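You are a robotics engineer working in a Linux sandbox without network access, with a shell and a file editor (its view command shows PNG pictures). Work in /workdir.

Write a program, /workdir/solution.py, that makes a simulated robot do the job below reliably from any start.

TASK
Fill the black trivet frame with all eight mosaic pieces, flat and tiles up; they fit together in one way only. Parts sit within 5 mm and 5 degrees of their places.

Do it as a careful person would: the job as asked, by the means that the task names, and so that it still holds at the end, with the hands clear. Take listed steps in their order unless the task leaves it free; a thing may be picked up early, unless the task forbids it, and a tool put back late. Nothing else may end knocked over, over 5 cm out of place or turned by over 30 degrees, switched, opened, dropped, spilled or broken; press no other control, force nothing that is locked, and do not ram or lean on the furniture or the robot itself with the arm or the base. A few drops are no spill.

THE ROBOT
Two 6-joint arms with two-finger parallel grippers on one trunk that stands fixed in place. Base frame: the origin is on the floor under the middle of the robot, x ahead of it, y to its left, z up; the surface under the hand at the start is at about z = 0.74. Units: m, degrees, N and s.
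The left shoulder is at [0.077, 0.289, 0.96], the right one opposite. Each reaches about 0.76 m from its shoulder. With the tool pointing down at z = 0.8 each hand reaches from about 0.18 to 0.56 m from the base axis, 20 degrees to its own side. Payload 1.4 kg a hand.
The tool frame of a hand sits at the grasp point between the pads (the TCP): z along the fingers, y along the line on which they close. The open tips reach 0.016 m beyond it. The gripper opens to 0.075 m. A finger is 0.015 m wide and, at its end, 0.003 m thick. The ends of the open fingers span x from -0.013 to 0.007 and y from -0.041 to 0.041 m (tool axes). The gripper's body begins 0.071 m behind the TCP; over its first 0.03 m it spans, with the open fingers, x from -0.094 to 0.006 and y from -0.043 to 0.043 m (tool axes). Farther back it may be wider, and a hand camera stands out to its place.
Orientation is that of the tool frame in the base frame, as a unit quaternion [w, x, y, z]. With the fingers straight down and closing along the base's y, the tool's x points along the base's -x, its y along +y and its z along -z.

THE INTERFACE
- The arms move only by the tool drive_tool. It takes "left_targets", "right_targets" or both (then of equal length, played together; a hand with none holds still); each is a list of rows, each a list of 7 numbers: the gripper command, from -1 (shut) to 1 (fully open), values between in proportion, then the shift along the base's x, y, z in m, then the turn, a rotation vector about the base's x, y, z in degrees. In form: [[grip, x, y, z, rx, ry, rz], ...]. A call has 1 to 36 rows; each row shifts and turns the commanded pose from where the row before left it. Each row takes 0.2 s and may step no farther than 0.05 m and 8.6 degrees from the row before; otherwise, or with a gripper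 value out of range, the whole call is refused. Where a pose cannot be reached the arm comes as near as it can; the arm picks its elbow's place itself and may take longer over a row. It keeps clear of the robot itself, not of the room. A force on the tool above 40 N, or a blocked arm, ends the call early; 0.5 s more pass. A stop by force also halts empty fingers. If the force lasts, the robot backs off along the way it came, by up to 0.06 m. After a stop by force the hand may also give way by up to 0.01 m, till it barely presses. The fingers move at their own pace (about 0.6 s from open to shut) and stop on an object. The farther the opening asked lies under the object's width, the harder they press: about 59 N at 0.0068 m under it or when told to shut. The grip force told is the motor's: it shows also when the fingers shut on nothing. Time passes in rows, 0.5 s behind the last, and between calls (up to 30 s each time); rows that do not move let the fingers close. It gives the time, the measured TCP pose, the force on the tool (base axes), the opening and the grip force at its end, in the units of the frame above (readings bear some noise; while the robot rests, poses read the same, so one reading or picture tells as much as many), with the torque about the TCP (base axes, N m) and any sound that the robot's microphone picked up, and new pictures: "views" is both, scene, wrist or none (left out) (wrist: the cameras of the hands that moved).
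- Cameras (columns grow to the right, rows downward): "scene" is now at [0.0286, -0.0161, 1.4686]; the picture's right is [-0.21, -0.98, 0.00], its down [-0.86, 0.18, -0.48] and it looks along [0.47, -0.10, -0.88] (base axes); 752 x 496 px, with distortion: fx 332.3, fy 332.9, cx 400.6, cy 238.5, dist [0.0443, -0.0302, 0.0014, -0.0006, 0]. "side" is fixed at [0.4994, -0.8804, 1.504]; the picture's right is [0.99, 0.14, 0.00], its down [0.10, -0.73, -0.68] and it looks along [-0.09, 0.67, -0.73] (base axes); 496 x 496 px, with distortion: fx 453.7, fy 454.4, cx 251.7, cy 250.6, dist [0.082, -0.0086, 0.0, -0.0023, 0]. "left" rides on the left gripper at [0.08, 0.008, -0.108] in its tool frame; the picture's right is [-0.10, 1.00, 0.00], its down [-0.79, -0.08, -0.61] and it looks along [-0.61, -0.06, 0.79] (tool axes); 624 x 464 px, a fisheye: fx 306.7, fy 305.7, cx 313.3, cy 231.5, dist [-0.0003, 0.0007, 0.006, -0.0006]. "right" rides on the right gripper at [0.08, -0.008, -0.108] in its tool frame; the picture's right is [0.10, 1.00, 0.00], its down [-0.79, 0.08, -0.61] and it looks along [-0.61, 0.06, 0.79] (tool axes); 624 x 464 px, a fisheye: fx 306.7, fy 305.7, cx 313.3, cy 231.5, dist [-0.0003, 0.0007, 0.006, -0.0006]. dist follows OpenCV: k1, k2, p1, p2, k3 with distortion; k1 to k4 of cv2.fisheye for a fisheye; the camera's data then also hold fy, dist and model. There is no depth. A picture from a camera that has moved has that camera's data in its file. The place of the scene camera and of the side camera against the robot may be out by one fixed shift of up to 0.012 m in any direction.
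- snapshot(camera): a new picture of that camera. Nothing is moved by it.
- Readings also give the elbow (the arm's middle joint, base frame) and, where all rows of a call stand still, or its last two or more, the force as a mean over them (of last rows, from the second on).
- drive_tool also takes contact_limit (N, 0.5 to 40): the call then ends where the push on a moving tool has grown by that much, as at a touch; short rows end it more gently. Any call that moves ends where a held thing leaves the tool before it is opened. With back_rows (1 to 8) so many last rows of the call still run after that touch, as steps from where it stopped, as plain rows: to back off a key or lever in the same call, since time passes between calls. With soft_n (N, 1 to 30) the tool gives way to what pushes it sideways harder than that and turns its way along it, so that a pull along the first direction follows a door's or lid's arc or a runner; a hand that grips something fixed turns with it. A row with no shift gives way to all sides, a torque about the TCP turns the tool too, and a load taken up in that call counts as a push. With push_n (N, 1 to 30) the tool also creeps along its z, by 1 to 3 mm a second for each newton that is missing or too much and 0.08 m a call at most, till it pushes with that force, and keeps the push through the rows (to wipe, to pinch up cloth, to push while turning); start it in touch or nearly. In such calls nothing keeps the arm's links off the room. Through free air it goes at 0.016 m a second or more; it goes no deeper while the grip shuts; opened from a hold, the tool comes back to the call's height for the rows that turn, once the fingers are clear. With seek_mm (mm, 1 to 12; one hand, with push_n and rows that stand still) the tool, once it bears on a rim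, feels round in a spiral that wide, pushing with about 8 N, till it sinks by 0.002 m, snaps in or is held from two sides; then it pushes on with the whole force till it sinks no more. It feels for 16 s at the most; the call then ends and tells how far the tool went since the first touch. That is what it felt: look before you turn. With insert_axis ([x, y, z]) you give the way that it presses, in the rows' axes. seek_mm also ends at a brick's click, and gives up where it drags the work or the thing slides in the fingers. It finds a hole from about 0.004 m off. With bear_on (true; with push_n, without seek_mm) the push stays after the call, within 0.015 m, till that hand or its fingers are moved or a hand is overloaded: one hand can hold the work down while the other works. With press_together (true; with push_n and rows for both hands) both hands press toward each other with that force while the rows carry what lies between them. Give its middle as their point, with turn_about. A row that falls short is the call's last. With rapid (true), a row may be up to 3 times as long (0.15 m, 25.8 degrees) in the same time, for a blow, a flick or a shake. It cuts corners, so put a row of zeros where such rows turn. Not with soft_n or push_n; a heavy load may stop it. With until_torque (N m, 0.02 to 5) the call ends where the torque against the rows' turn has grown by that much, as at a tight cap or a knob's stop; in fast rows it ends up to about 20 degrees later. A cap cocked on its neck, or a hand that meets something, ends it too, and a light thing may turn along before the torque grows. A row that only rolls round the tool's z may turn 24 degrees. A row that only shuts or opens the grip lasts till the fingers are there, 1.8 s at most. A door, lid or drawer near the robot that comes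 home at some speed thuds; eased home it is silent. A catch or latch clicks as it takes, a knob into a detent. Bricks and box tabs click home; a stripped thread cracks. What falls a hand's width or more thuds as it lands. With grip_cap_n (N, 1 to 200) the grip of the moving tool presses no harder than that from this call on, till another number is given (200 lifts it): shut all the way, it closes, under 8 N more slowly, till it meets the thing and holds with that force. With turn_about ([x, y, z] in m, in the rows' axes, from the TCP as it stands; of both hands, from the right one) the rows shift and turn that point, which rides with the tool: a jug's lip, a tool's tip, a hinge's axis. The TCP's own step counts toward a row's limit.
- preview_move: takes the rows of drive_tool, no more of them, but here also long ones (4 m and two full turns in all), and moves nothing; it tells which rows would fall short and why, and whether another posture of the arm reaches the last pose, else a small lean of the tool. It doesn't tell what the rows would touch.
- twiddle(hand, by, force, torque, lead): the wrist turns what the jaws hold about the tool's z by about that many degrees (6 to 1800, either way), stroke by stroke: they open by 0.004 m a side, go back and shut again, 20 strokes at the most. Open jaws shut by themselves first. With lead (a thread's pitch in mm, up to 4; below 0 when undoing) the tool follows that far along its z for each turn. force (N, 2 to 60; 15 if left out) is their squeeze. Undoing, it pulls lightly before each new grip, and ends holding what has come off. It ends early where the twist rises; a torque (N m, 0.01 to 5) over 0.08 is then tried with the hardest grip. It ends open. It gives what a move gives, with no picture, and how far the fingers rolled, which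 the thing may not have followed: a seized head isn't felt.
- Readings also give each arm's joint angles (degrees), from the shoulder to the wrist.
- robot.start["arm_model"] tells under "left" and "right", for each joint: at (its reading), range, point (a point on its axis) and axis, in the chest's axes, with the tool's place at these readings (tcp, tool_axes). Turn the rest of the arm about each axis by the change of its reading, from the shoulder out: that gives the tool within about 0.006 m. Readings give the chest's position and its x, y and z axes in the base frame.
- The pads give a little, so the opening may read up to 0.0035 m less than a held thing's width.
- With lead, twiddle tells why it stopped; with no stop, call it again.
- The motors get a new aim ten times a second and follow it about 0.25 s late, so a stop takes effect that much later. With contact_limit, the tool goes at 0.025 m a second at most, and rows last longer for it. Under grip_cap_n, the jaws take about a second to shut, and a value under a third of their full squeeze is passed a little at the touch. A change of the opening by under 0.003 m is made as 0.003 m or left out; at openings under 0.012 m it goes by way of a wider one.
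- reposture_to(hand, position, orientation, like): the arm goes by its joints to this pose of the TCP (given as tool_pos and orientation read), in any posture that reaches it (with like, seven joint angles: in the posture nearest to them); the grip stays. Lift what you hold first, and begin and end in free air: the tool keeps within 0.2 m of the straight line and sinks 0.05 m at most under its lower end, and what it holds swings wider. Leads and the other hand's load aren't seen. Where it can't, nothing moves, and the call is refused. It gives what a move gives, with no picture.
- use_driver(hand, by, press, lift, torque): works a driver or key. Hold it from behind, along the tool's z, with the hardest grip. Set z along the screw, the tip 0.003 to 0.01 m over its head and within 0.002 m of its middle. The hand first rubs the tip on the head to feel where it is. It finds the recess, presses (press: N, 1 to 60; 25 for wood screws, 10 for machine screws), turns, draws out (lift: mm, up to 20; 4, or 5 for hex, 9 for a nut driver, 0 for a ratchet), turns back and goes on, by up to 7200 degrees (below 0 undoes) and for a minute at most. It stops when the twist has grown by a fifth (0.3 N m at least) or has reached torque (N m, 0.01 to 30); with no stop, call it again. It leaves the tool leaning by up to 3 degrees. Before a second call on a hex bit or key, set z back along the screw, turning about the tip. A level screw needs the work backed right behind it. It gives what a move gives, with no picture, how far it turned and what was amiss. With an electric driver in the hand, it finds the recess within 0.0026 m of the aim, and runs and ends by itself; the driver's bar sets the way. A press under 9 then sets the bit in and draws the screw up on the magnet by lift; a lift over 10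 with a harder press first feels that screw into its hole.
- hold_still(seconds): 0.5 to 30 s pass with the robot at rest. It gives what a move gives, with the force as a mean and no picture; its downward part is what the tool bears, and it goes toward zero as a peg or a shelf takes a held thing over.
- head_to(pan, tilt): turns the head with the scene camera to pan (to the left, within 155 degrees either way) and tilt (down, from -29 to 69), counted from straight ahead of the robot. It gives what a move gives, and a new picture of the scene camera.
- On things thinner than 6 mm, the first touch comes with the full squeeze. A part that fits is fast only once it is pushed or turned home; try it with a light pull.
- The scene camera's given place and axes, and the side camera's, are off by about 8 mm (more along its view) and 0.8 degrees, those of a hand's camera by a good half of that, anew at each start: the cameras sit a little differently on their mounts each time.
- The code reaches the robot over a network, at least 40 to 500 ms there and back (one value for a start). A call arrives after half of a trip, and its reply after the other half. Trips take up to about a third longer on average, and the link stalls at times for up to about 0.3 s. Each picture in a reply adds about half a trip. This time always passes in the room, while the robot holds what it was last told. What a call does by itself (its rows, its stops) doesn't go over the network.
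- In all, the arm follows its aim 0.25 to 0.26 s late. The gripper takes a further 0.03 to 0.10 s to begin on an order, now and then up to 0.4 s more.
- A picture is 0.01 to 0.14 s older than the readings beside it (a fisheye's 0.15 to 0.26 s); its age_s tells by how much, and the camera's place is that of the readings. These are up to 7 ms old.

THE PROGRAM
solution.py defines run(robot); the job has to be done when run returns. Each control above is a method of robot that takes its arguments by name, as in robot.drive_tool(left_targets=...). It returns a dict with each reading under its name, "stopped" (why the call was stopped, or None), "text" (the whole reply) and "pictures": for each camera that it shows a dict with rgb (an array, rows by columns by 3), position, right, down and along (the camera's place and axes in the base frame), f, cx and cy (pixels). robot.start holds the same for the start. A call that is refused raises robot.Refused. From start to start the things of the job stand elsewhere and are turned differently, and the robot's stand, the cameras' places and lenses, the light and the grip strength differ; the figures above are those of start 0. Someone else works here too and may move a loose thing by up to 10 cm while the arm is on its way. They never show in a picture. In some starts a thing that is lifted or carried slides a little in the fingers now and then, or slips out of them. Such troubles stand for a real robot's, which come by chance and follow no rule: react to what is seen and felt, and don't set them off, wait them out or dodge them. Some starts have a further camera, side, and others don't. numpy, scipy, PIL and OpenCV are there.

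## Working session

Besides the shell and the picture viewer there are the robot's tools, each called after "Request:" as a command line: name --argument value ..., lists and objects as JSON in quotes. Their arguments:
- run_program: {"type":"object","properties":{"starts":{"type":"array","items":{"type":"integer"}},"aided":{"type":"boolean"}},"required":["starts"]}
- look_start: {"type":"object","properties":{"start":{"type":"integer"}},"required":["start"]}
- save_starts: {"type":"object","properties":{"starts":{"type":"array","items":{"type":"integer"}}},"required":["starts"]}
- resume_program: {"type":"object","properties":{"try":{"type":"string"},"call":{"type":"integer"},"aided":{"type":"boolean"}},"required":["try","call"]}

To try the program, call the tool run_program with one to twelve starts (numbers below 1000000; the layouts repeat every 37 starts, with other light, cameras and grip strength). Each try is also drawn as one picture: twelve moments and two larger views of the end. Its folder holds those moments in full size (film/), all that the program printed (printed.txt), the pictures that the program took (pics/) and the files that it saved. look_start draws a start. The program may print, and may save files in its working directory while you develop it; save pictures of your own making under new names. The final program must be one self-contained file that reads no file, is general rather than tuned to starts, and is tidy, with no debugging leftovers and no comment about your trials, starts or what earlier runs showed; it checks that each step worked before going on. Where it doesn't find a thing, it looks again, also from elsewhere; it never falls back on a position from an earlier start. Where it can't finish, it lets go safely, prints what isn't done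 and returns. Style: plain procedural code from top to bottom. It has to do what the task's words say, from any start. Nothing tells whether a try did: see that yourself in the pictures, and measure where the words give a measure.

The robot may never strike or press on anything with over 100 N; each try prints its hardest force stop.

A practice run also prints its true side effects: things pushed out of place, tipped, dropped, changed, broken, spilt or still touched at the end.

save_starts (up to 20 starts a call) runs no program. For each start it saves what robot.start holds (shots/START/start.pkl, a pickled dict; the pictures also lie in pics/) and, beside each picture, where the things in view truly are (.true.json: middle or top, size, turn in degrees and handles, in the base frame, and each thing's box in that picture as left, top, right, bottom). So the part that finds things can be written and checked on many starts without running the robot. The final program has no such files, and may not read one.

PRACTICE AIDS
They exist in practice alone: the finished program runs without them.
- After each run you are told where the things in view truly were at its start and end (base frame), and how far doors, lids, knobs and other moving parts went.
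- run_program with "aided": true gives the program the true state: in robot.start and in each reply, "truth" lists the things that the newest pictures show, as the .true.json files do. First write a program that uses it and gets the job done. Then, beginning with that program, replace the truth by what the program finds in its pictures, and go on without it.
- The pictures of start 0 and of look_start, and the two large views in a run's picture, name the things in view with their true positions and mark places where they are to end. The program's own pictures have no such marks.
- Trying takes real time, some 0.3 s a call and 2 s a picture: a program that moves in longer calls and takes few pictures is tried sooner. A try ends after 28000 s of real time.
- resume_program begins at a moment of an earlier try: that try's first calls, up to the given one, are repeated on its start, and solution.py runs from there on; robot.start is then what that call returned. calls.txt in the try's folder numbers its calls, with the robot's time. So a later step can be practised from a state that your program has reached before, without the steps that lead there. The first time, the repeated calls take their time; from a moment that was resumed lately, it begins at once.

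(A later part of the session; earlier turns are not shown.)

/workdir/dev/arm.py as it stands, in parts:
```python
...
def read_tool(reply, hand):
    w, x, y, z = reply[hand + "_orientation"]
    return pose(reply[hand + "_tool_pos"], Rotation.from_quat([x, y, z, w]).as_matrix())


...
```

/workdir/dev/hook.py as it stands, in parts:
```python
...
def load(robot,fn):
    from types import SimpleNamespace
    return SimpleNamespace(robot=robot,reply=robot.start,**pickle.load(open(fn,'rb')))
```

```bash
cd /workdir/runs; for r in 023_*; do echo == $r; grep -E "TROUBLE|PLACED|!call|!sound|Error|push " $r/out.txt | cut -c1-200; done; tail -75 023_start36/out.txt | cut -c1-190
```

```text
== 023_start11
   !call 39 drive_tool stopped in row 14 (right hand): the held thing left the tool; the commanded pose is now the measured one []
TROUBLE white slipped out of the fingers
   !call 53 drive_tool stopped in row 9 (right hand): the held thing left the tool; the commanded pose is now the measured one []
TROUBLE white slipped out of the fingers
   !call 81 drive_tool  ['right hand out of reach, approached as far as the arm can: row 12 (row 12: the arm is stretched; short by 0.005 m and 0.0 degrees)']
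   !call 84 drive_tool  ['right hand out of reach, approached as far as the arm can: row 1 (row 1: the arm is stretched; short by 0.003 m and 1.0 degrees)']
   !call 86 drive_tool  ['right hand out of reach, approached as far as the arm can: row 1 (row 1: the arm is stretched; short by 0.003 m and 0.0 degrees)']
   !call 88 drive_tool  ['right hand out of reach, approached as far as the arm can: row 1 (row 1: the arm is stretched; short by 0.004 m and 1.0 degrees)']
   !call 89 drive_tool  ['right hand out of reach, approached as far as the arm can: row 2 (row 2: the arm is stretched; short by 0.006 m and 0.0 degrees)']
   !call 90 drive_tool  ['right hand out of reach, approached as far as the arm can: row 3 (row 3: the arm is stretched; short by 0.009 m and 0.0 degrees)']
TROUBLE missed the grip on green
   !call 183 drive_tool stopped in row 4 (right hand): the held thing left the tool; the commanded pose is now the measured one []
TROUBLE teal slipped out of the fingers
PLACED 8 True calls 348
== 023_start28
[116]   push orange at [-0.3 -0.1 -0.1  0.1  0.1  0.2] by [-36.1 -21.5   0. ] tool z [ 71.2 -25.1 -65.6]
[140]   push orange at [ 0.2  0.3 -0.2 -0.1  0.2  0. ] by [-17.8 -19.    0. ] tool z [ 65.7 -26.1 -70.7]
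[156]   push orange at [-0.4  0.9 -1.6 -0.2  0.2 -0.1] by [-30.3  78.4   0. ] tool z [ 76.8 -33.7 -54.5]
TROUBLE no grip on orange
   !call 171 drive_tool  ['right hand out of reach, approached as far as the arm can: row 2 (row 2: the arm is stretched; short by 0.007 m and 0.0 degrees)']
TROUBLE the fingertips do not get beside orange
   !call 184 drive_tool  ['right hand out of reach, approached as far as the arm can: row 1 (row 1: the arm is stretched; short by 0.003 m and 0.0 degrees)']
[184]   push orange at [-1.5  0.   1.6  0.1  0.   0. ] by [-86.2  25.8   0. ] tool z [ 78.5 -29.6 -54.5]
[358]   push white at [ 1.   1.6  0.7  0.3 -0.   0. ] by [-4.   0.3  0. ] tool z [  8.7  -0.1 -99.6]
[375]   push white at [ 0.4  0.3 -0.5 -0.  -0.  -0.1] by [2.  0.3 0. ] tool z [ 15.3  -3.3 -98.8]
[393]   push white at [ 0.3  0.1 -1.1 -0.   0.   0.1] by [-2.8 -2.9  0. ] tool z [  8.7   0.2 -99.6]
[407]   push white at [ 1.8  0.  -0.9 -0.2 -0.1 -0.2] by [2.  0.3 0. ] tool z [ 15.3  -3.3 -98.8]
[426]   push white at [-0.4  0.4 -0.8 -0.1  0.3 -0. ] by [-2.7 -2.9  0. ] tool z [  8.7   0.2 -99.6]
[440]   push white at [ 3.3  2.1  1.   0.5 -0.2  0.2] by [2.  0.3 0. ] tool z [ 15.3  -3.2 -98.8]
[457]   push white at [ 2.   1.1  0.9  0.2 -0.1  0.1] by [3.5 1.9 0. ] tool z [  8.7  -1.1 -99.6]
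PLACED 8 True calls 463
== 023_start33
   !call 47 drive_tool stopped in row 4 (right hand): the force on the tool changed by as much as was asked; the commanded pose now l []
   !call 49 drive_tool stopped in row 3 (right hand): the force on the tool changed by as much as was asked; the commanded pose now l []
[64]   push green at [ 0.8  0.7  0.  -0.1 -0.3  0.1] by [-80.   41.2   0. ] tool z [ 75.   -8.5 -65.6]
   !call 185 drive_tool  ['right hand out of reach, approached as far as the arm can: row 3 (row 3: the arm is stretched; short by 0.007 m and 0.0 degrees)']
   !call 186 drive_tool  ['right hand out of reach, approached as far as the arm can: row 2 (row 2: the arm is stretched; short by 0.005 m and 0.0 degrees)']
TROUBLE missed the grip on grey
[312]   push blue at [ 0.7  0.7  0.   0.3  0.1 -0.1] by [0.2 2.  0. ] tool z [ 21.8   5.7 -97.4]
[336]   push blue at [ 2.9  0.8  3.7 -0.  -0.4 -0.1] by [ 5.4 -2.6  0. ] tool z [ 62.8  18.8 -75.5]
PLACED 8 True calls 344
== 023_start36
[139]   push orange at [-0.  -0.3 -0.5  0.3 -0.1 -0. ] by [-63.7  63.6   0. ] tool z [ 65.4 -37.6 -65.6]
   !call 232 drive_tool stopped in row 9 (right hand): the held thing left the tool; the commanded pose is now the measured one []
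TROUBLE yellow slipped out of the fingers
   !call 247 drive_tool stopped in row 10 (right hand): the held thing left the tool; the commanded pose is now the measured one []
TROUBLE yellow slipped out of the fingers
   !call 309 drive_tool  ['right hand out of reach, approached as far as the arm can: row 3 (row 3: joint 4 at its end (1 is at the shoulder); short by 0.005 m and 2.0 degrees)']
   !call 312 drive_tool stopped in row 3 (right hand): the force on the tool passed its limit at 40 N (the readings are from after the []
TROUBLE lost sight of frame
TROUBLE the fingertips do not get beside blue
[449]   push blue at [ 2.8  0.4  2.4  0.2 -1.5 -0.2] by [-9.2  3.8  0. ] tool z [ 15.6  -0.9 -98.8]
TROUBLE the fingertips do not get beside blue
PLACED 7 False calls 465
[426]   seated? teal [ 2.2 -1.  -0.8  0.3 -0.8  0.2]
[426]   seated? orange [-2.3 -0.6  1.  -0.3  0.7 -0.1]
[426]   seated? grey [-0.1  0.1 -0.1 -0.  -0.  -0.4]
[426]   seated? yellow [-1.6 -0.3  0.1 -1.7  0.6 -0.6]
[426]   seated? red [-1.1  2.3  4.2  3.8  0.3 -0.1]
[426]   seated? blue [ 4.9 -1.3  5.2 -0.4 -4.7 -1.6]
[428] look frame 52/0.84 white 42/0.99 green 17/0.87 teal 24/0.98 orange 59/1.00 grey 16/0.96 yellow 36/1.00 red 58/0.97 blue 48/0.85
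[430] look frame 46/0.84 white 40/0.96 green 15/0.96 teal 14/0.91 orange 60/1.00 grey 6/0.97 yellow 36/1.00 red 53/0.94 blue 48/0.86
TROUBLE the fingertips do not get beside blue
--- saved at call 436 clock 788.3 placed 6
[438] look frame 60/0.85 white 48/1.00 green 60/0.97 teal 60/1.00 orange 57/0.98 grey 60/0.97 yellow 36/1.00 red 47/1.00 blue 46/0.89
[438] askew white 1.00 heights [9.2 9.2 9.  8.8]
[438] askew green 0.98 heights [8.5 8.4 8.4 8.4 8.3]
[438] askew teal 1.00 heights [9.6 9.2 9.2 8.9 8.9]
[438] askew orange 0.98 heights [8.5 8.5 8.4 8.4 8.3]
[438] askew grey 0.97 heights [7.6 7.6 7.7 7.6 7.8]
[438] askew yellow 1.00 heights [8.1 7.6 8. ]
[438] askew red 1.00 heights [7.8 7.9 8.  7.9 8. ]
[438] askew blue 0.88 heights [18.6 19.1 19.6 18. ]
[438]   seated? white [ 0.5 -1.3  1.  -0.4  0.2  0.1]
[438]   seated? green [ 0.7 -1.8  0.4  0.   0.2  0.9]
[438]   seated? teal [ 1.  -1.9  1.2  0.1  0.8  0.6]
[438]   seated? orange [-1.5 -0.6  0.4  0.1  0.2 -0.3]
[438]   seated? grey [ 0.3  0.2 -0.3  0.2 -0.1 -0.3]
[438]   seated? yellow [-1.2 -0.1 -0.2 -1.1  0.4 -0.6]
[438]   seated? red [-0.1  0.8  0.   0.2 -0.3  0. ]
[438]   seated? blue [ 0.2 -0.4 10.3 -3.8 -0.3 -3.7]
--- saved at call 438 clock 795.8 placed 7
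[440] look frame 59/0.90 white 48/1.00 green 60/0.98 teal 60/0.99 orange 60/0.98 grey 60/0.95 yellow 36/1.00 red 45/0.99 blue 46/0.93
[440] askew white 1.00 heights [5.5 5.8 6.3 6.9]
[440] askew green 0.96 heights [8.4 8.7 8.6 8.5 8.6]
[440] askew teal 0.99 heights [9.  8.7 8.8 8.4 8.4]
[440] askew orange 0.99 heights [8.6 8.6 8.4 8.4 8.2]
[440] askew grey 0.95 heights [8.  7.9 7.7 8.1 7.8]
[440] askew yellow 0.99 heights [8.4 7.6 8.4]
[440] askew red 1.00 heights [8. 8. 8. 8. 8.]
[440] askew blue 0.93 heights [ 9.4 11.8 14.2 14.8]
[440]   seated? white [ 3.3 -0.6 -1.8  1.1 -0.9  0.9]
[440]   seated? green [ 0.8 -1.8  0.6 -0.2 -0.3  0.7]
[440]   seated? teal [ 1.3 -1.4  0.7  0.3  0.6  0.7]
[440]   seated? orange [-1.5 -0.5  0.4  0.1  0.4 -0.1]
[440]   seated? grey [ 0.2  0.1 -0.1 -0.3 -0.2 -0.4]
[440]   seated? yellow [-1.2 -0.3  0.  -1.8  0.4 -0.6]
[440]   seated? red [-0.1  0.8 -0.   0.   0.   0.1]
[440]   seated? blue [ 6.3 -1.5  4.1  0.3 -5.4 -1.2]
[442] look frame 51/0.85 white 42/0.97 green 17/0.88 teal 26/0.96 orange 60/1.00 grey 16/0.94 yellow 36/1.00 red 58/0.96 blue 48/0.83
[444] look frame 46/0.75 white 40/0.97 green 15/0.95 teal 18/0.92 orange 60/1.00 grey 6/1.00 yellow 36/1.00 red 51/0.93 blue 48/0.89
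[449]   push blue at [ 2.8  0.4  2.4  0.2 -1.5 -0.2] by [-9.2  3.8  0. ] tool z [ 15.6  -0.9 -98.8]
[450]   pushed [-5.4  3.   2.9  0.2 -1.5 -0. ]
[452] look frame 51/0.90 white 40/1.00 green 15/0.97 teal 13/0.90 orange 60/0.97 grey 15/0.96 yellow 36/1.00 red 58/0.98 blue 48/0.89
[452] askew blue 0.89 heights [11.1 13.5 15.9 16.5]
[452]   seated? blue [ 5.3 -0.1  5.8  0.2 -5.5 -1.1]
--- saved at call 452 clock 822.7 placed 7
[454] look frame 59/0.93 white 48/1.00 green 60/0.95 teal 60/0.99 orange 60/0.97 grey 60/0.94 yellow 36/1.00 red 44/1.00 blue 47/0.89
[454] askew white 1.00 heights [8.1 8.3 8.3 8.2]
[454] askew green 0.95 heights [8.7 8.4 8.4 8.4 8.2]
[454] askew teal 0.99 heights [8.1 8.  8.1 7.9 7.9]
[454] askew orange 0.97 heights [8.5 8.4 8.5 8.4 8.4]
[454] askew grey 0.95 heights [7.9 7.8 7.8 7.8 7.8]
[454] askew yellow 1.00 heights [8.3 7.6 8.3]
[454] askew red 1.00 heights [7.7 7.9 8.  7.8 7.8]
[454] askew blue 0.87 heights [13.1 14.6 16.2 16.3]
[454]   seated? white [ 1.5 -1.1  0.2 -0.1 -0.3  0.1]
[454]   seated? green [ 0.8 -1.7  0.4  0.2  0.4  0.9]
[454]   seated? teal [ 1.9 -1.4  0.   0.2  0.1  0.4]
[454]   seated? orange [-1.4 -0.6  0.4 -0.   0.  -0.2]
[454]   seated? grey [ 0.2  0.1 -0.2 -0.   0.  -0.4]
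[454]   seated? yellow [-1.2 -0.3 -0.1 -1.5  0.5 -0.6]
[454]   seated? red [-0.1  0.8 -0.1  0.3 -0.2  0.1]
[454]   seated? blue [ 3.2 -0.9  6.7 -0.5 -3.4 -1.7]
[456] look frame 53/0.81 white 43/1.00 green 18/0.95 teal 26/0.89 orange 60/0.99 grey 17/0.94 yellow 36/1.00 red 59/0.95 blue 48/0.88
[458] look frame 45/0.76 white 40/0.95 green 15/1.00 teal 12/0.88 orange 60/0.98 grey 6/0.75 yellow 36/1.00 red 50/0.91 blue 48/0.92
TROUBLE the fingertips do not get beside blue
--- saved at call 464 clock 853.9 placed 7
PLACED 7 False calls 465
```

View /workdir/runs/023_start36/film.png

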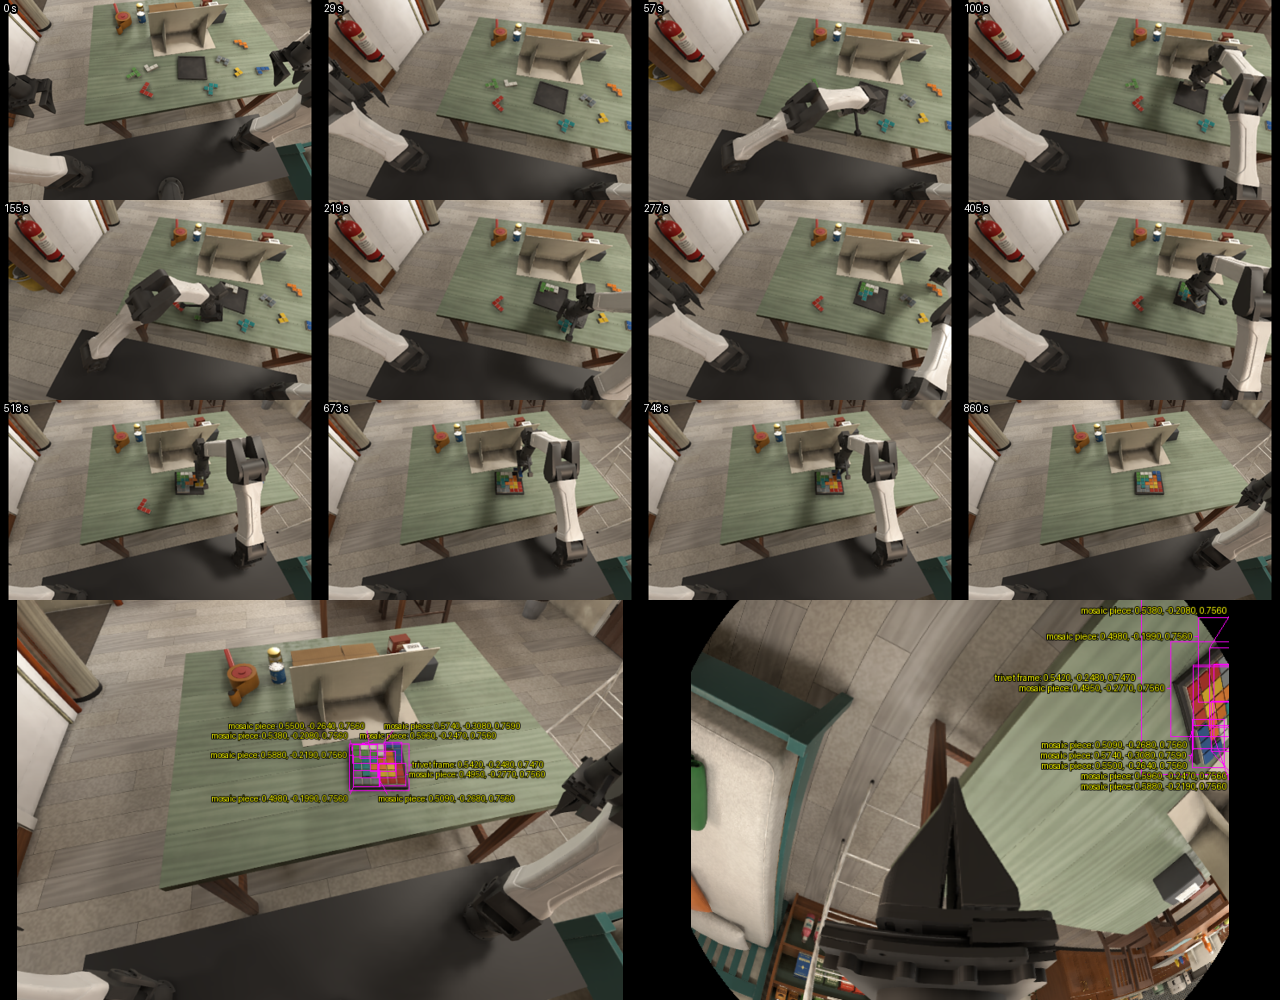

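```bash
cd /workdir/runs; awk '/saved at call 29[0-9]|saved at call 30[0-9]/{p=1} p' 023_start36/out.txt | grep -vE "askew (white|green|teal|orange|grey|yellow|red)|seated\? (white|green|teal|orange|grey|yellow|red)" | head -110 | cut -c1-170; grep -n "^31[0-3]" 023_start36/calls.txt | cut -c1-250
```

```text
--- saved at call 296 clock 574.4 placed 7
[296] plan blue right 25 lean 14 cost 6.5 [0.4 0.1]
[298] look blue 48/0.97
[298] plan blue right 24 lean 5 cost 5.5 direct
[300] look blue 41/0.91
[300]   pick miss [  0.5  -1.2 -26.2   0.3   0.4   1. ]
[303]   at grasp [-0.3 -0.2 -0.6  0.   0.   0.3]
[306] held blue 31/0.92 [-0.8 -0.  -0.4  0.1  0.4  0.5]
[306] look 
[308] held blue 33/0.86 [ 1.6  0.1  1.5 -0.   6.  -0.2]
[308] look frame 43/0.89 white 47/0.95 green 20/0.91 teal 34/0.95 orange 58/0.96 grey 31/0.98 yellow 36/1.00 red 58/0.94
[308]   enter 0 free -3.0 of 3.1 off [-7.4 -4.  35.9  5.3 -1.9  3.6] levels [34.2 34.7 35.1 37.6]
   !call 309 drive_tool  ['right hand out of reach, approached as far as the arm can: row 3 (row 3: joint 4 at its end (1 is at the shoulder); short by 0.005 m and 2.0 de
[310] held blue 32/0.91 [-0.6 -0.5 -1.2  0.6 -1.2 -0.9]
[310] look 
[311] held blue 32/0.98 [-0.1 -0.1 -0.4  0.2 -0.9 -0.3]
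[311] look frame 38/0.81 white 48/0.94 green 24/0.86 teal 46/0.99 orange 56/0.98 grey 24/1.00 yellow 36/1.00 red 60/0.95
[311]   enter 1 free 4.5 of 3.4 off [ 3.5 -2.  19.5  0.1 -2.3  2.5] levels [18.4 19.4 20.4 20.7]
[311]   home 0 rim -8.1 off 11.0 depth 3.8 levels [18.4 19.4 20.4 20.7]
   !call 312 drive_tool stopped in row 3 (right hand): the force on the tool passed its limit at 40 N (the readings are from after the []
[313] held blue 29/0.93 [-1.2  0.1 -3.6  1.5 -8.   1.5]
[313] look 
[314] held blue 31/0.85 [-0.7  0.1  0.8 -0.3  0.4 -0.1]
[314] look 
[315] held blue 31/0.88 [-0.2  0.1  0.2 -0.1 -0.2 -0. ]
[315] look 
TROUBLE lost sight of frame
--- saved at call 315 clock 609.7 placed 7
[317] held blue 29/0.96 [ 0.2 -0.1 -0.1 -0.2 -0.2 -0.4]
[317] look frame 45/1.00 white 48/1.00 green 56/0.97 teal 47/0.84 orange 60/0.95 grey 16/1.00 yellow 36/1.00 red 60/0.94
[320]   set down [1.3 2.2 3.  3.2]
[323] look frame 45/0.99 white 48/0.98 green 45/0.75 teal 26/0.95 orange 60/0.95 grey 9/1.00 yellow 36/1.00 red 59/0.92 blue 45/0.88
--- saved at call 323 clock 631.6 placed 7
[325] survey frame 0.90 [ 54.9 -25. ] 169
[325] survey blue 0.89 [ 40.5 -52.8] -118
--- saved at call 325 clock 636.5 placed 7
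[325] plan blue right 37 lean 14 cost 3.3 direct
[327] look blue 48/0.96
[327] plan blue right 37 lean 14 cost 3.3 direct
[329] look blue 47/0.87
[329]   pick miss [-10.2  -0.8 -34.4  -0.7  -2.3  -0.8]
[331] look blue 46/0.91
[331]   pick miss [ -8.2   2.  -30.4  -0.7  -2.5  -0.5]
[333] look blue 46/0.90
[333]   pick miss [ -7.4   2.2 -29.6  -0.7  -2.6  -0.3]
[335] look blue 46/0.92
[335]   pick miss [ -6.    1.6 -26.6  -0.7  -2.6  -0.3]
[341]   at grasp [-2.6 -3.3 -3.9 -1.8  0.7  0.5]
[344] held blue 35/0.95 [-1.2 -0.4 -0.   1.7 -0.2 -0.1]
[344] look 
[346] held blue 35/0.97 [ 0.4 -0.  -0.4  0.6  0.3 -0.1]
[346] look frame 48/0.59 white 48/0.98 green 60/0.97 teal 60/1.00 orange 57/1.00 grey 38/0.88 yellow 31/0.99 red 20/1.00
[346]   enter 0 free 6.2 of 3.9 off [ 6.1 -3.2 43.2  2.   0.1 -1.1] levels [43.  42.7 42.5 43.4]
[351] held blue 35/0.94 [-0.1 -0.   0.  -0.1 -0.1  0.1]
[351] look frame 47/0.60 white 45/1.00 green 60/0.94 teal 60/0.99 orange 56/0.99 grey 41/0.88 yellow 35/1.00 red 26/0.99
[351]   enter 1 free 2.4 of 3.9 off [ 2.5  1.  32.5  1.7  0.1  0.1] levels [32.4 32.2 32.  32.7]
[353] held blue 35/0.97 [ 0.   0.1  0.1 -0.2  0.1  0. ]
[353] look frame 35/0.72 white 45/1.00 green 60/0.98 teal 60/1.00 orange 56/0.99 grey 37/0.86 yellow 35/0.99 red 27/0.99
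[353]   enter 2 free 1.5 of 4.0 off [ 4.   1.7 22.8  1.9 -0.3  0.2] levels [22.4 22.3 22.3 23.2]
[359] held blue 35/0.96 [ 0.1 -0.1 -0.1  0.3 -0.1 -0.1]
[359] look frame 47/0.58 white 45/1.00 green 60/0.97 teal 60/1.00 orange 53/1.00 grey 40/0.89 yellow 35/1.00 red 25/0.98
[359]   enter 3 free 1.3 of 3.8 off [ 3.2  1.9 32.5  1.5 -0.2  0.1] levels [32.2 32.1 32.1 32.8]
[364] held blue 35/0.97 [ 0.   0.  -0.  -0.1  0.1  0. ]
[364] look frame 48/0.58 white 46/1.00 green 60/0.97 teal 60/1.00 orange 54/1.00 grey 40/0.92 yellow 32/1.00 red 22/0.97
[364]   enter 4 free 1.0 of 3.9 off [ 6.4  1.5 36.5  1.8 -0.   0.2] levels [36.2 36.  35.9 36.7]
[369] held blue 35/0.92 [-0.1 -0.   0.   0.  -0.2  0. ]
[369] look frame 46/0.59 white 45/1.00 green 60/0.95 teal 60/1.00 orange 56/1.00 grey 40/0.88 yellow 35/1.00 red 25/0.97
[369]   enter 5 free 2.2 of 3.9 off [ 3.4  0.9 32.   1.8  0.   0.1] levels [31.8 31.6 31.4 32.2]
[371] held blue 35/0.99 [ 0.  -0.   0.1  0.   0.2 -0. ]
[371] look frame 34/0.75 white 45/1.00 green 60/0.99 teal 60/1.00 orange 56/1.00 grey 38/0.87 yellow 35/0.99 red 26/0.99
[371]   enter 6 free 2.0 of 3.8 off [ 4.   1.  23.5  1.8 -0.3  0.2] levels [23.1 23.1 23.1 23.9]
[373] held blue 35/0.98 [-0.   0.1 -0.1 -0.3  0.   0.1]
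[373] look frame 32/0.80 white 45/1.00 green 60/0.97 teal 60/1.00 orange 56/0.98 grey 35/0.84 yellow 35/1.00 red 26/1.00
[373]   enter 7 free 1.9 of 3.5 off [ 3.6  0.9 19.6  2.1 -0.4  0.2] levels [19.1 19.1 19.1 20. ]
[373]   home 0 rim -4.1 off 6.9 depth 8.6 levels [19.1 19.1 19.1 20. ]
[377] held blue 35/0.97 [ 0.1  0.  -0.1 -0.   0.   0. ]
[377] look frame 41/0.66 white 43/1.00 green 60/0.94 teal 60/1.00 orange 51/0.99 grey 41/0.88 yellow 35/1.00 red 27/0.99
[377]   home 1 rim -1.9 off 4.7 depth 12.3 levels [23.3 23.2 23.  23.9]
[381] held blue 35/0.97 [ 0.   0.  -0.1 -0.   0.   0. ]
[381] look frame 45/0.62 white 43/1.00 green 60/0.94 teal 60/0.99 orange 52/1.00 grey 40/0.89 yellow 35/1.00 red 24/0.93
[381]   home 2 rim -2.8 off 5.6 depth 13.5 levels [24.7 24.5 24.2 25. ]
[385] held blue 35/0.96 [-0.  -0.   0.1  0.2  0.  -0. ]
[385] look frame 43/0.65 white 43/1.00 green 60/0.95 teal 60/0.99 orange 51/1.00 grey 40/0.89 yellow 35/1.00 red 25/1.00
[385]   home 3 rim -2.7 off 5.5 depth 12.4 levels [23.5 23.4 23.2 24. ]
[389] held blue 35/0.97 [-0.  -0.1  0.1  0.2 -0.1 -0.1]
[389] look frame 42/0.67 white 43/0.99 green 60/0.97 teal 60/0.98 orange 51/1.00 grey 41/0.88 yellow 35/1.00 red 26/0.96
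[389]   home 4 rim -2.0 off 4.8 depth 12.4 levels [23.5 23.3 23.1 23.8]
[393] held blue 35/0.97 [-0.   0.  -0.1 -0.2 -0.   0.1]
[393] look frame 44/0.64 white 43/1.00 green 60/0.98 teal 60/0.98 orange 52/1.00 grey 40/0.90 yellow 35/1.00 red 25/0.97
[393]   home 5 rim -2.6 off 5.4 depth 14.2 levels [25.2 25.  24.9 25.8]
[397] held blue 35/0.98 [-0.1  0.1  0.  -0.3 -0.1  0. ]
[397] look frame 42/0.68 white 43/1.00 green 60/0.97 teal 60/1.00 orange 51/1.00 grey 41/0.88 yellow 35/1.00 red 26/1.00
[397]   home 6 rim -1.8 off 4.6 depth 12.4 levels [23.4 23.2 23.1 24. ]
[401] held blue 35/0.98 [ 0.1 -0.  -0.1  0.1  0.1  0. ]
[401] look frame 44/0.64 white 43/1.00 green 60/0.95 teal 60/1.00 orange 52/1.00 grey 40/0.91 yellow 34/1.00 red 24/0.97
[401]   home 7 rim -3.1 off 5.9 depth 14.1 levels [25.4 25.1 24.8 25.7]
[405] held blue 35/0.97 [-0.2  0.1  0.1 -0.3 -0.2  0. ]
[405] look frame 42/0.67 white 42/1.00 green 60/0.96 teal 60/1.00 orange 51/1.00 grey 41/0.88 yellow 35/1.00 red 26/1.00
[405]   home 8 rim -1.8 off 4.6 depth 12.4 levels [23.5 23.3 23.1 24. ]
[409] held blue 35/0.97 [-0.   0.  -0.  -0.1 -0.1  0.1]
[409] look frame 44/0.64 white 43/1.00 green 60/0.97 teal 60/0.98 orange 51/1.00 grey 41/0.91 yellow 35/1.00 red 26/0.93
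[409]   home 9 rim -1.6 off 4.4 depth 12.5 levels [23.6 23.4 23.2 24.1]
[413] held blue 35/0.96 [ 0.1 -0.  -0.1  0.   0.  -0. ]
[413] look frame 44/0.64 white 43/1.00 green 60/0.97 teal 60/1.00 orange 51/1.00 grey 40/0.89 yellow 35/1.00 red 26/0.98
[413]   home 10 rim -2.3 off 5.1 depth 12.3 levels [23.5 23.3 23.2 24.1]
[417] held blue 34/0.96 [ 0.  -0.  -0.   0.2  0.  -0. ]
[417] look frame 43/0.65 white 42/1.00 green 60/0.97 teal 60/1.00 orange 51/1.00 grey 41/0.89 yellow 35/1.00 red 26/0.98
[417]   home 11 rim -1.6 off 4.4 depth 12.4 levels [23.7 23.5 23.2 24. ]
[421] held blue 35/0.96 [-0.1  0.1 -0.  -0.4 -0.1  0.1]
[421] look frame 43/0.65 white 43/1.00 green 60/0.98 teal 60/1.00 orange 51/1.00 grey 41/0.87 yellow 35/1.00 red 26/0.99
310:310 604.6 s snapshot
311:311 606.7 s snapshot
312:312 609.7 s drive_tool
313:313 609.8 s snapshot
```

```bash
cd /workdir/dev; cat > t18.py <<'E'
import sys,pickle,glob
from act import *
np.set_printoptions(precision=1,suppress=True,linewidth=200)
run=glob.glob('/workdir/runs/%s*'%sys.argv[1])[0]; log,keep=pickle.load(open(run+'/log.pkl','rb'))
a,b=int(sys.argv[2]),int(sys.argv[3]); last={}
for i,(k,kw,r) in enumerate(log,1):
    if k=='drive_tool' and a<=i<=b:
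        h='left' if 'left_targets' in kw else 'right'; rows=np.array(kw[h+'_targets'])
        t=read_tool(r,h); p=read_tool(log[i-2][2],h)
        print(i,h,len(rows),'grip %.2f'%rows[-1,0],'asked',rows[:,1:].sum(0)*[1e3,1e3,1e3,1,1,1],'went',gap(t,p)*UNITS,'F',np.array(r[h+'_ft_force']),'q',np.array(r[h+'_joint angles']),'w %.1f'%(r[h+'_width']*1e3),{x:y for x,y in kw.items() if 'targets' not in x})
        if r['stopped']: print('    ',r['stopped'])
        if '-t' in sys.argv: print(r['text'][:900])
E
python t18.py 023_start36 305 320;  python t18.py 023_start36 309 309 -t; python - <<'E'
import pickle
s=pickle.load(open('/workdir/shots/36/start.pkl','rb')); print(s['arm_model']['right']['range'])
E
```

```text
305 right 8 grip -1.00 asked [-0.  0. 25.  0.  0.  0.] went [-0.5  0.2 21.   0.1  0.2  0. ] F [ 0.  -0.8 -3.8] q [-41.5  64.    0.   49.8  59.   88.4 -35.6] w 24.0 {}
[[-148.0, 173.0], [-88.0, 118.0], [0.0, 0.0], [2.0, 175.0], [-88.0, 88.0], [2.0, 178.0], [-118.0, 118.0]]Traceback (most recent call last):
  File "/workdir/dev/t18.py", line 9, in <module>
    t=read_tool(r,h); p=read_tool(log[i-2][2],h)
                        ~~~~~~~~~^^^^^^^^^^^^^^^
  File "/workdir/dev/arm.py", line 27, in read_tool
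    w, x, y, z = reply[hand + "_orientation"]
                 ~~~~~^^^^^^^^^^^^^^^^^^^^^^^
KeyError: 'right_orientation'
Traceback (most recent call last):
  File "/workdir/dev/t18.py", line 9, in <module>
    t=read_tool(r,h); p=read_tool(log[i-2][2],h)
                        ~~~~~~~~~^^^^^^^^^^^^^^^
  File "/workdir/dev/arm.py", line 27, in read_tool
    w, x, y, z = reply[hand + "_orientation"]
                 ~~~~~^^^^^^^^^^^^^^^^^^^^^^^
KeyError: 'right_orientation'
```

```bash
cd /workdir/dev; sed -i 's/p=read_tool(log\[i-2\]\[2\],h)/p=read_tool([l[2] for l in log[:i-1] if h+"_orientation" in l[2]][-1],h)/' t18.py; python t18.py 023_start36 305 320;  python t18.py 023_start36 309 309 -t
```

```text
305 right 8 grip -1.00 asked [-0.  0. 25.  0.  0.  0.] went [-0.5  0.2 21.   0.1  0.2  0. ] F [ 0.  -0.8 -3.8] q [-41.5  64.    0.   49.8  59.   88.4 -35.6] w 24.0 {}
307 right 36 grip -1.00 asked [175.  344.7  12.1   4.2  -4.4 -90.9] went [176.4 344.6  17.5   5.2  -5.3 -90.4] F [-9.7 -0.1 -0.3] q [-3.  69.5  0.  35.1 72.  96.5 93.5] w 24.0 {}
309 right 4 grip -1.00 asked [ 9.7  4.8 -5.4 -4.7  1.5 -3.8] went [32.9  3.2  4.7 -3.5 -5.7 -2.8] F [-16.5  -0.4  10.7] q [ -1.4  76.9   0.   19.6  74.9 100.1  97.7] w 24.2 {}
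312 right 4 grip -1.00 asked [-7.1  8.6 -1.7  0.2  2.2 -2.6] went [-20.1   2.6 -30.2   0.8   5.1  -0.8] F [-1.9  0.1 -6. ] q [-1.3 76.8  0.  26.1 73.9 99.5 98.5] w 24.2 {'contact_limit': 15}
     stopped in row 3 (right hand): the force on the tool passed its limit at 40 N (the readings are from after the stop); the commanded pose is now the measured one
316 right 31 grip -1.00 asked [-190.7 -193.2   43.2   -0.9    3.4   71.5] went [-183.  -193.4   51.7    0.3    1.8   71.4] F [-4.   1.5 -0.4] q [-28.8  39.5   0.   84.8  47.9  86.7   0.1] w 24.2 {}
318 right 13 grip -1.00 asked [-29.7  -9.6 -50.2   1.5   3.2  -0.4] went [-28.6  -8.4 -50.5   1.3   3.1  -0.3] F [-0.4  1.9  0.6] q [-31.5  43.2   0.   91.1  41.3  86.8  -2.2] w 24.2 {'contact_limit': 14}
319 right 4 grip -1.00 asked [  0.   0. -12.   0.   0.   0.] went [ -0.9  -0.5 -11.9   0.   -0.   -0.1] F [-1.2  2.   1.2] q [-31.7  44.5   0.   91.9  39.2  86.8  -2.3] w 24.2 {'contact_limit': 12}
320 right 2 grip -1.00 asked [-3.  -0.3 -3.  -0.6  0.6  0.3] went [-2.4  0.4 -3.1 -0.1  0.5  0.2] F [0.2 0.6 0.2] q [-31.7  44.7   0.   92.4  38.8  87.2  -2.5] w 24.2 {'contact_limit': 12}
309 right 4 grip -1.00 asked [ 9.7  4.8 -5.4 -4.7  1.5 -3.8] went [32.9  3.2  4.7 -3.5 -5.7 -2.8] F [-16.5  -0.4  10.7] q [ -1.4  76.9   0.   19.6  74.9 100.1  97.7] w 24.2 {}
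clock: 604.4
left_tool_pos: [0.2004, 0.5415, 0.9165]
left_orientation: [0.008, -0.491, 0.871, 0.013]
left_ft_force: [-0.2, 0.2, 0.9]
left_torque: [0.04, 0.0, 0.01]
left_width: 0.0347
left_finger_force: 0.0
left_joint angles: [-59.3, 11.4, 0.0, 106.4, 60.7, 90.9, -0.4]
left_elbow: [0.0968, 0.362, 1.219]
right_tool_pos: [0.6301, -0.2999, 0.8103]
right_orientation: [0.115, 0.76, 0.64, -0.003]
right_ft_force: [-16.5, -0.4, 10.7]
right_torque: [-0.08, -0.28, 0.12]
right_width: 0.0242
right_finger_force: 56.8
right_joint angles: [-1.4, 76.9, 0.0, 19.6, 74.9, 100.1, 97.7]
right_elbow: [0.3372, -0.3069, 1.0201]
right hand out of reach, approached as far as the arm can: row 3 (row 3: joint 4 at its end (1 is at the shoulder); short by 0.005 m and 2.0 degrees)
right joints allow a turn about the tool's z of: [0.0, 0.0]
chest position: [-0.0, 0.0001, 0.9601]
chest axes: [[1.0, 0.0, 0.0002], [0.0, 1
```

```bash
cd /workdir/dev; python t18.py 023_start11 76 93; python t18.py 023_start33 181 188; cd ../runs; awk '/saved at call (5|6|7)[0-9] /{p=1} p' 023_start11/out.txt | head -60 | cut -c1-150 | grep -v "!call"
```

```text
76 right 26 grip 1.00 asked [-85.9 393.9  18.7   4.8 -10.2  42.8] went [-86.2 395.4  24.2   5.4 -10.9  42.8] F [ 0.4 -0.8  1.9] q [49.1 65.6  0.  40.  41.9 92.2  2.2] w 74.9 {}
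78 right 4 grip 0.09 asked [  3.8  -7.9 -45.7   0.5  -0.1  -1.3] went [  2.2  -8.4 -46.    0.1   0.1  -1. ] F [0.1 0.2 2.4] q [48.5 65.7  0.  50.2 31.5 92.3  2.5] w 41.0 {}
81 right 14 grip 0.09 asked [ 64.  -22.4  -4.3   0.    0.4   4.4] went [ 59.7 -24.2  -6.6  -0.1   0.3   3.4] F [ 2.1  1.6 -0.6] q [42.  82.5  0.  18.  47.3 86.8 -5.7] w 41.0 {}
84 right 3 grip 0.09 asked [ 5.   2.1  2.5 -0.2  0.6  1.4] went [ 3.6  2.7  3.7  0.9 -0.7  0.7] F [-3.  -1.4  2.7] q [41.8 82.9  0.  16.8 47.  86.1 -6.3] w 41.0 {}
86 right 3 grip 0.09 asked [ 5.5  2.2  4.1 -0.5  0.2  0.8] went [-0.9 -1.1 -1.1 -0.3  0.3 -0. ] F [-2.3 -1.3  1.6] q [41.8 83.4  0.  15.9 47.8 86.1 -6.3] w 41.0 {}
88 right 2 grip 0.09 asked [ 3.6  1.7  2.4 -0.1  0.8  0.9] went [-0.7 -0.4  0.2 -0.1  0.2  0. ] F [-0.6 -0.9  0.5] q [41.8 83.4  0.  15.7 48.2 86.1 -6.3] w 41.0 {}
89 right 10 grip 0.09 asked [34.1 28.8 -5.8 -0.   0.6  0.9] went [-3.1 -3.3 -5.7 -0.8  0.9  0. ] F [ 0.6  2.2 -2.2] q [41.8 83.6  0.  16.2 48.7 86.1 -6.4] w 41.0 {}
90 right 11 grip 0.09 asked [ 37.2  32.1 -12.1   0.8  -0.3   0.9] went [-0.2  0.7 -3.2 -0.  -0.1  0.2] F [ 1.2  2.  -3.5] q [41.8 83.9  0.  16.4 48.2 86.1 -6.6] w 41.0 {'contact_limit': 14}
91 right 2 grip -1.00 asked [0. 0. 0. 0. 0. 0.] went [ 2.   2.5  4.7  0.6 -0.8  0. ] F [-1.6 -2.5 -0.1] q [41.9 83.1  0.  17.1 47.4 86.1 -6.6] w 0.0 {}
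92 right 2 grip -0.07 asked [0. 0. 0. 0. 0. 0.] went [-0.4 -1.2 -3.4 -0.1  0.3 -0.1] F [ 2.1  2.2 -1.9] q [41.8 83.3  0.  17.4 47.2 86.  -6.5] w 34.9 {}
93 right 8 grip -0.07 asked [-6.  -5.3 45.   0.   0.   0. ] went [-3.7 -4.6 44.9  0.3 -0.5  0. ] F [ 3.5  3.  -2.6] q [41.7 74.2  0.  25.8 47.3 85.9 -6.6] w 34.9 {}
182 right 2 grip 0.09 asked [ 0.8 -0.5  1.2 -0.1 -0.1  0.6] went [ 3.7 -1.2  6.1 -0.3 -0.8 -0.2] F [-5.5  1.3  1.6] q [-10.6  78.    0.   24.1  53.6 106.4  29.4] w 40.9 {}
184 right 2 grip 0.09 asked [-0.5  0.4 -1.5  0.   0.1 -0.7] went [-0.8  0.9 -1.6 -0.1  0.3 -0.2] F [-5.5  1.2  1.4] q [-10.4  78.9   0.   22.5  54.7 106.7  29.7] w 40.9 {}
185 right 12 grip 0.09 asked [ 55.  -10.7  -8.   -0.   -0.    0. ] went [ 2.6 -1.4 -1.6 -0.  -0.4 -0.1] F [-4.1  0.8  1.2] q [-10.5  81.1   0.   18.5  56.1 106.6  29.7] w 40.9 {}
186 right 12 grip 0.09 asked [ 50.5  -9.6 -19.9   0.    0.5  -0. ] went [ 0.6 -0.5 -1.2  0.   0.   0. ] F [-2.2  0.9  1.7] q [-10.5  82.    0.   17.   56.7 106.6  29.7] w 40.9 {'contact_limit': 14}
187 right 2 grip -1.00 asked [0. 0. 0. 0. 0. 0.] went [-0.3  0.  -0.1  0.  -0.  -0.1] F [-1.1  0.   1.2] q [-10.6  82.5   0.   16.   57.3 106.6  29.7] w 0.0 {}
188 right 2 grip -0.07 asked [0. 0. 0. 0. 0. 0.] went [-0.2  0.4 -0.2  0.1  0.1  0.1] F [-2.3  0.2  1.8] q [-10.5  82.    0.   17.   56.8 106.6  29.7] w 35.0 {}
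--- saved at call 55 clock 123.9 placed 0
[57] survey frame 1.04 [ 51.3 -23.4] -176
[57] survey red 0.90 [ 33.6 -18.4] -40
[57] survey yellow 0.86 [ 46.  -45.5] 166
[57] survey orange 0.83 [ 52.3 -62.5] -10
[57] survey blue 0.89 [ 37.1 -31.9] 78
[57] survey teal 0.90 [52.5  2.3] -40
[57] survey green 0.90 [46.5 15.2] 136
[57] survey grey 0.90 [ 58.1 -43.3] -150
[57] survey white 0.89 [ 48.  -20.8] 172
--- saved at call 57 clock 129.3 placed 0
[57] plan white right 32 lean 22 cost 2.6 direct
[59] look frame 84/0.96 yellow 36/1.00 blue 16/1.00 white 48/0.85
[59] plan white right 32 lean 22 cost 2.6 direct
[61] look frame 78/0.95 red 19/1.00 blue 42/0.95 white 43/0.97
[61]   pick miss [ -0.4  -1.9 -25.5  -0.3  -0.2  -0.1]
[63]   at grasp [ 0.3  0.9 -0.3 -0.3  0.3  0.1]
[66] held white 28/0.90 [-0.8 -0.7  0.4  0.2  1.   0.5]
[66] look frame 72/0.98 red 23/0.99 blue 43/0.94
[68] held white 27/0.72 [ 0.4  0.1 -0.4 -0.3  0.7  0.2]
[68] look frame 52/0.99 grey 60/0.81
[68]   enter 0 free 1000.0 of 1000.0 off [-1.6 -1.6 37.1  0.3  1.2 -0.2] levels [37.2 36.7 36.8 37. ]
[70] held white 28/0.65 [-0.1 -0.   0.3  0.4 -0.2 -0.1]
[70] look frame 51/0.98 grey 60/0.84
[70]   enter 1 free 1000.0 of 1000.0 off [-1.3 -1.7 20.3 -0.1  0.8 -0.3] levels [20.5 20.2 20.1 20.1]
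[70]   home 0 rim 2.2 off 1.7 depth 12.1 levels [20.5 20.2 20.1 20.1]
[72] held white 28/0.74 [-0.2  0.   0.1 -0.  -0.1 -0.1]
[72] look frame 51/0.96 grey 60/0.79
[72]   home 1 rim 1.4 off 1.5 depth 0.6 levels [8.9 8.7 8.6 8.6]
[75] look frame 53/0.99 grey 60/0.90 white 47/0.82
[75] askew white 0.82 heights [9.4 9.4 9.4 9.4]
[75]   seated? white [-0.9 -1.7  1.4 -0.  -0.  -0.1]
--- saved at call 75 clock 158.3 placed 1
[75] plan green right 52 lean 34 cost 6.0 direct
[77] look teal 47/0.93 green 60/0.91
[77] plan green right 52 lean 34 cost 5.7 direct
[79] look teal 50/0.96
[80] look teal 50/0.97 green 50/0.88
[80]   pick miss [ 99.6   6.8 -27.   -0.2   0.1   4.3]
[82] look teal 39/0.90
[83] look 
[83] askew green 0.91 heights [13.2 12.9 13.2 13.4 13.6]
[83]   pick miss [ 36.2  30.2 -17.5  -0.2   0.5   1.4]
[85] look green 49/0.92
[85]   pick miss [ 35.3  28.9 -15.9  -0.5   0.2   0.8]
[87] look green 49/0.86
[87]   pick miss [ 33.4  28.4 -17.6  -0.1   0.8   1. ]
[90]   at grasp [ 34.6   5.6 -35.4   0.6   0.8   0.4]
TROUBLE missed the grip on green
--- saved at call 93 clock 181.6 placed 1
[93] plan green left 31 lean 14 cost 6.7 [ 0.4 -0.1]
[97] look teal 60/1.00 green 60/0.82
[97] plan green left 31 lean 14 cost 6.7 [ 0.4 -0.1]
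[99] look teal 60/0.99 green 56/0.83
```

```bash
cd /workdir/runs; head -60 023_start11/out.txt | cut -c1-150 | grep -v survey; cd ../dev;  python t18.py 023_start11 33 54 | grep -v "^ "
```

```text
[1] mount left [ 3.4 -1.3 -1.2  0.3 -0.1  0. ] 0.91
[2] mount right [ 7.5 -3.5 -6.8 -0.2  0.1 -0.1] 0.89
--- saved at call 5 clock 10.6 placed 0
[7] look frame 78/0.90 grey 60/0.85
[7] quarter [15.7 18.6 15.3 17.1]
--- saved at call 7 clock 19.1 placed 0
[7] plan white left 39 lean 28 cost 7.7 [ 0.4 -0.1]
[10] look teal 55/0.98 white 48/1.00
[10] plan white left 39 lean 28 cost 7.3 [ 0.4 -0.1]
[12] look teal 51/0.99 white 48/0.99
[12]   pick miss [  1.2  -1.3 -25.1  -0.4  -0.2   0.2]
[15]   at grasp [1.6 1.  0.4 0.1 0.3 0.1]
[18] held white 42/0.89 [ 0.2  0.1  0.  -0.3  0.5 -0.4]
[18] look teal 51/0.97
[20] held white 42/0.84 [ 0.4  0.1 -0.3 -0.   0.2  0.2]
[20] look red 60/0.98 teal 27/0.87 green 60/0.87
[23]   set down [0.5 0.4 0.3 0.2]
[26] look red 60/0.99 teal 28/0.94 white 48/0.99
--- saved at call 26 clock 58.1 placed 0
[26] plan white right 37 lean 14 cost 3.7 direct
[30] look frame 67/0.94 red 60/0.98 teal 28/0.96 white 48/0.98
[30] plan white right 37 lean 14 cost 3.5 direct
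[32] look red 59/1.00 teal 15/1.00 green 60/0.86 white 48/0.93
[32]   pick miss [ -0.5   0.2 -26.5   0.3  -0.    0.5]
[35]   at grasp [-0.1  0.2 -1.  -0.1 -0.1  0.1]
[38] held white 42/0.80 [-0.  -0.4 -0.8  0.5  0.2  0.2]
[38] look frame 75/0.73 red 57/0.99 green 60/0.87
   !call 39 drive_tool stopped in row 14 (right hand): the held thing left the tool; the commanded pose is now the measured one []
TROUBLE white slipped out of the fingers
--- saved at call 41 clock 91.8 placed 0
--- saved at call 43 clock 99.0 placed 0
[43] plan white right 31 lean 14 cost 2.7 direct
[45] look frame 60/0.99 red 25/0.89 blue 43/1.00 teal 60/0.94 white 48/0.90
[45] plan white right 31 lean 14 cost 2.4 direct
[47] look frame 61/0.79 red 47/0.97 blue 48/0.91 teal 60/0.96 white 43/0.84
[47]   pick miss [  0.8  -0.4 -21.5  -0.   -0.1  -0.3]
[49]   at grasp [ 0.3 -0.1 -0.8 -0.2  0.1 -0.2]
[52] held white 26/0.97 [-0.  -0.3 -0.  -0.7  0.4 -0.1]
[52] look frame 62/0.76 red 45/0.97 blue 48/0.92 teal 60/0.95
   !call 53 drive_tool stopped in row 9 (right hand): the held thing left the tool; the commanded pose is now the measured one []
TROUBLE white slipped out of the fingers
--- saved at call 55 clock 123.9 placed 0
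33 right 4 grip 0.79 asked [ -0.2   0.5 -12.5   0.1   0.    0.2] went [  0.3  -0.4 -12.5   0.3  -0.1   0.2] F [0.2 0.1 1.6] q [35.8 41.   0.  95.5 33.  98.8 33.6] w 66.9 {}
34 right 4 grip 0.79 asked [  0.   0. -12.   0.   0.   0.] went [ -0.1  -0.2 -12.5   0.    0.    0. ] F [0.  0.2 1.6] q [35.8 42.5  0.  96.3 30.7 98.8 33.6] w 66.9 {'contact_limit': 14}
35 right 2 grip 0.79 asked [-0.5  0.5 -1.   0.   0.1  0.2] went [-0.9  0.9 -0.5  0.1  0.   0.2] F [-0.2 -0.5  2. ] q [35.9 42.6  0.  96.3 30.6 98.8 33.6] w 66.9 {'contact_limit': 14}
36 right 2 grip -1.00 asked [0. 0. 0. 0. 0. 0.] went [-0.1 -0.4 -0.7 -0.1  0.1  0.2] F [-0.6 -0.8  1.7] q [35.9 42.6  0.  96.3 30.5 98.8 33.4] w 50.2 {}
37 right 8 grip -1.00 asked [ 0.  0. 25. -0.  0. -0.] went [ 0.   0.2 22.1  0.   0.   0. ] F [ 2.8  2.5 -1.9] q [35.9 40.   0.  95.1 34.4 98.8 33.4] w 50.2 {}
39 right 31 grip -1.00 asked [ 166.1 -190.6   12.5    3.1    1.6   92.1] went [  75.4 -136.3   22.     2.4    0.8   65.9] F [-0.4  1.  -0.1] q [ 14.2  39.9   0.   89.5  42.6  78.  -52.2] w 0.0 {}
40 right 2 grip 0.63 asked [0. 0. 0. 0. 0. 0.] went [0.  0.1 0.1 0.  0.  0. ] F [ 0.6 -1.1 -0.2] q [ 14.3  39.9   0.   89.5  42.6  78.  -52.2] w 60.5 {}
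41 right 8 grip 0.63 asked [ 0. -0. 45.  0.  0. -0.] went [-0.4 -0.5 43.2  0.1  0.1  0. ] F [-0.1  0.2 -1.4] q [ 14.2  36.2   0.   85.1  50.8  78.  -52.2] w 60.5 {}
42 right 33 grip 0.63 asked [-270.7 -347.3   55.2   -2.    13.  -125.9] went [-269.1 -347.3   55.6   -3.1   19.8 -124.6] F [ 1.2 -2.7  0. ] q [-59.4  15.4   0.  104.2  62.4  90.4  -1.1] w 60.5 {}
44 right 27 grip 1.00 asked [248.5 389.7 -74.1  -9.3 -11.9  48.3] went [245.9 389.4 -73.   -9.8 -12.4  47.8] F [-3.7 -1.7  0.4] q [20.9 35.2  0.  91.1 42.7 98.  30.4] w 74.6 {}
46 right 10 grip 0.09 asked [ -9.8  13.9 -33.3 -17.8  -2.3  -7.2] went [ -9.7  14.2 -33.  -17.8  -2.2  -7.1] F [-1.6 -2.3  0.5] q [ 29.7  45.3   0.   83.8  50.1 116.7  44.9] w 40.6 {}
48 right 3 grip 0.09 asked [-0.6 -0.8 -9.3  0.2  0.1 -0.2] went [ 0.3  0.3 -8.6  0.1 -0.   0. ] F [-0.5 -0.6  2.2] q [ 29.7  46.1   0.   84.3  48.7 116.7  44.9] w 40.6 {}
49 right 4 grip 0.09 asked [  0.   0. -12.   0.   0.   0.] went [  0.   -0.5 -12.2   0.   -0.   -0.1] F [-2.1 -1.3  1.2] q [ 29.6  47.5   0.   85.   46.7 116.7  44.9] w 40.6 {'contact_limit': 14}
50 right 2 grip -1.00 asked [0. 0. 0. 0. 0. 0.] went [ 1.1 -0.3 -0.4 -0.1 -0.  -0.2] F [0.6 1.1 0.4] q [ 29.5  47.7   0.   84.7  46.9 116.7  45.1] w 24.0 {}
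51 right 8 grip -1.00 asked [-0. -0. 25.  0. -0.  0.] went [ 0.3 -0.5 23.2 -0.1  0.  -0. ] F [ 3.9  3.3 -2.4] q [ 29.4  45.4   0.   83.1  50.9 116.7  45.1] w 24.0 {}
53 right 20 grip -1.00 asked [ 107.5 -105.8   -2.6   17.1    4.7   20.7] went [  45.4 -111.     5.2   16.8    4.3   19.8] F [-0.7  0.1  0.6] q [ 7.3 39.7  0.  90.1 37.  93.2  4.7] w 0.0 {}
54 right 2 grip -0.07 asked [0. 0. 0. 0. 0. 0.] went [ 0.1 -0.5  0.1 -0.1 -0.  -0.2] F [-0.8  0.   0.4] q [ 7.3 39.7  0.  90.1 37.  93.3  4.8] w 34.9 {}
```

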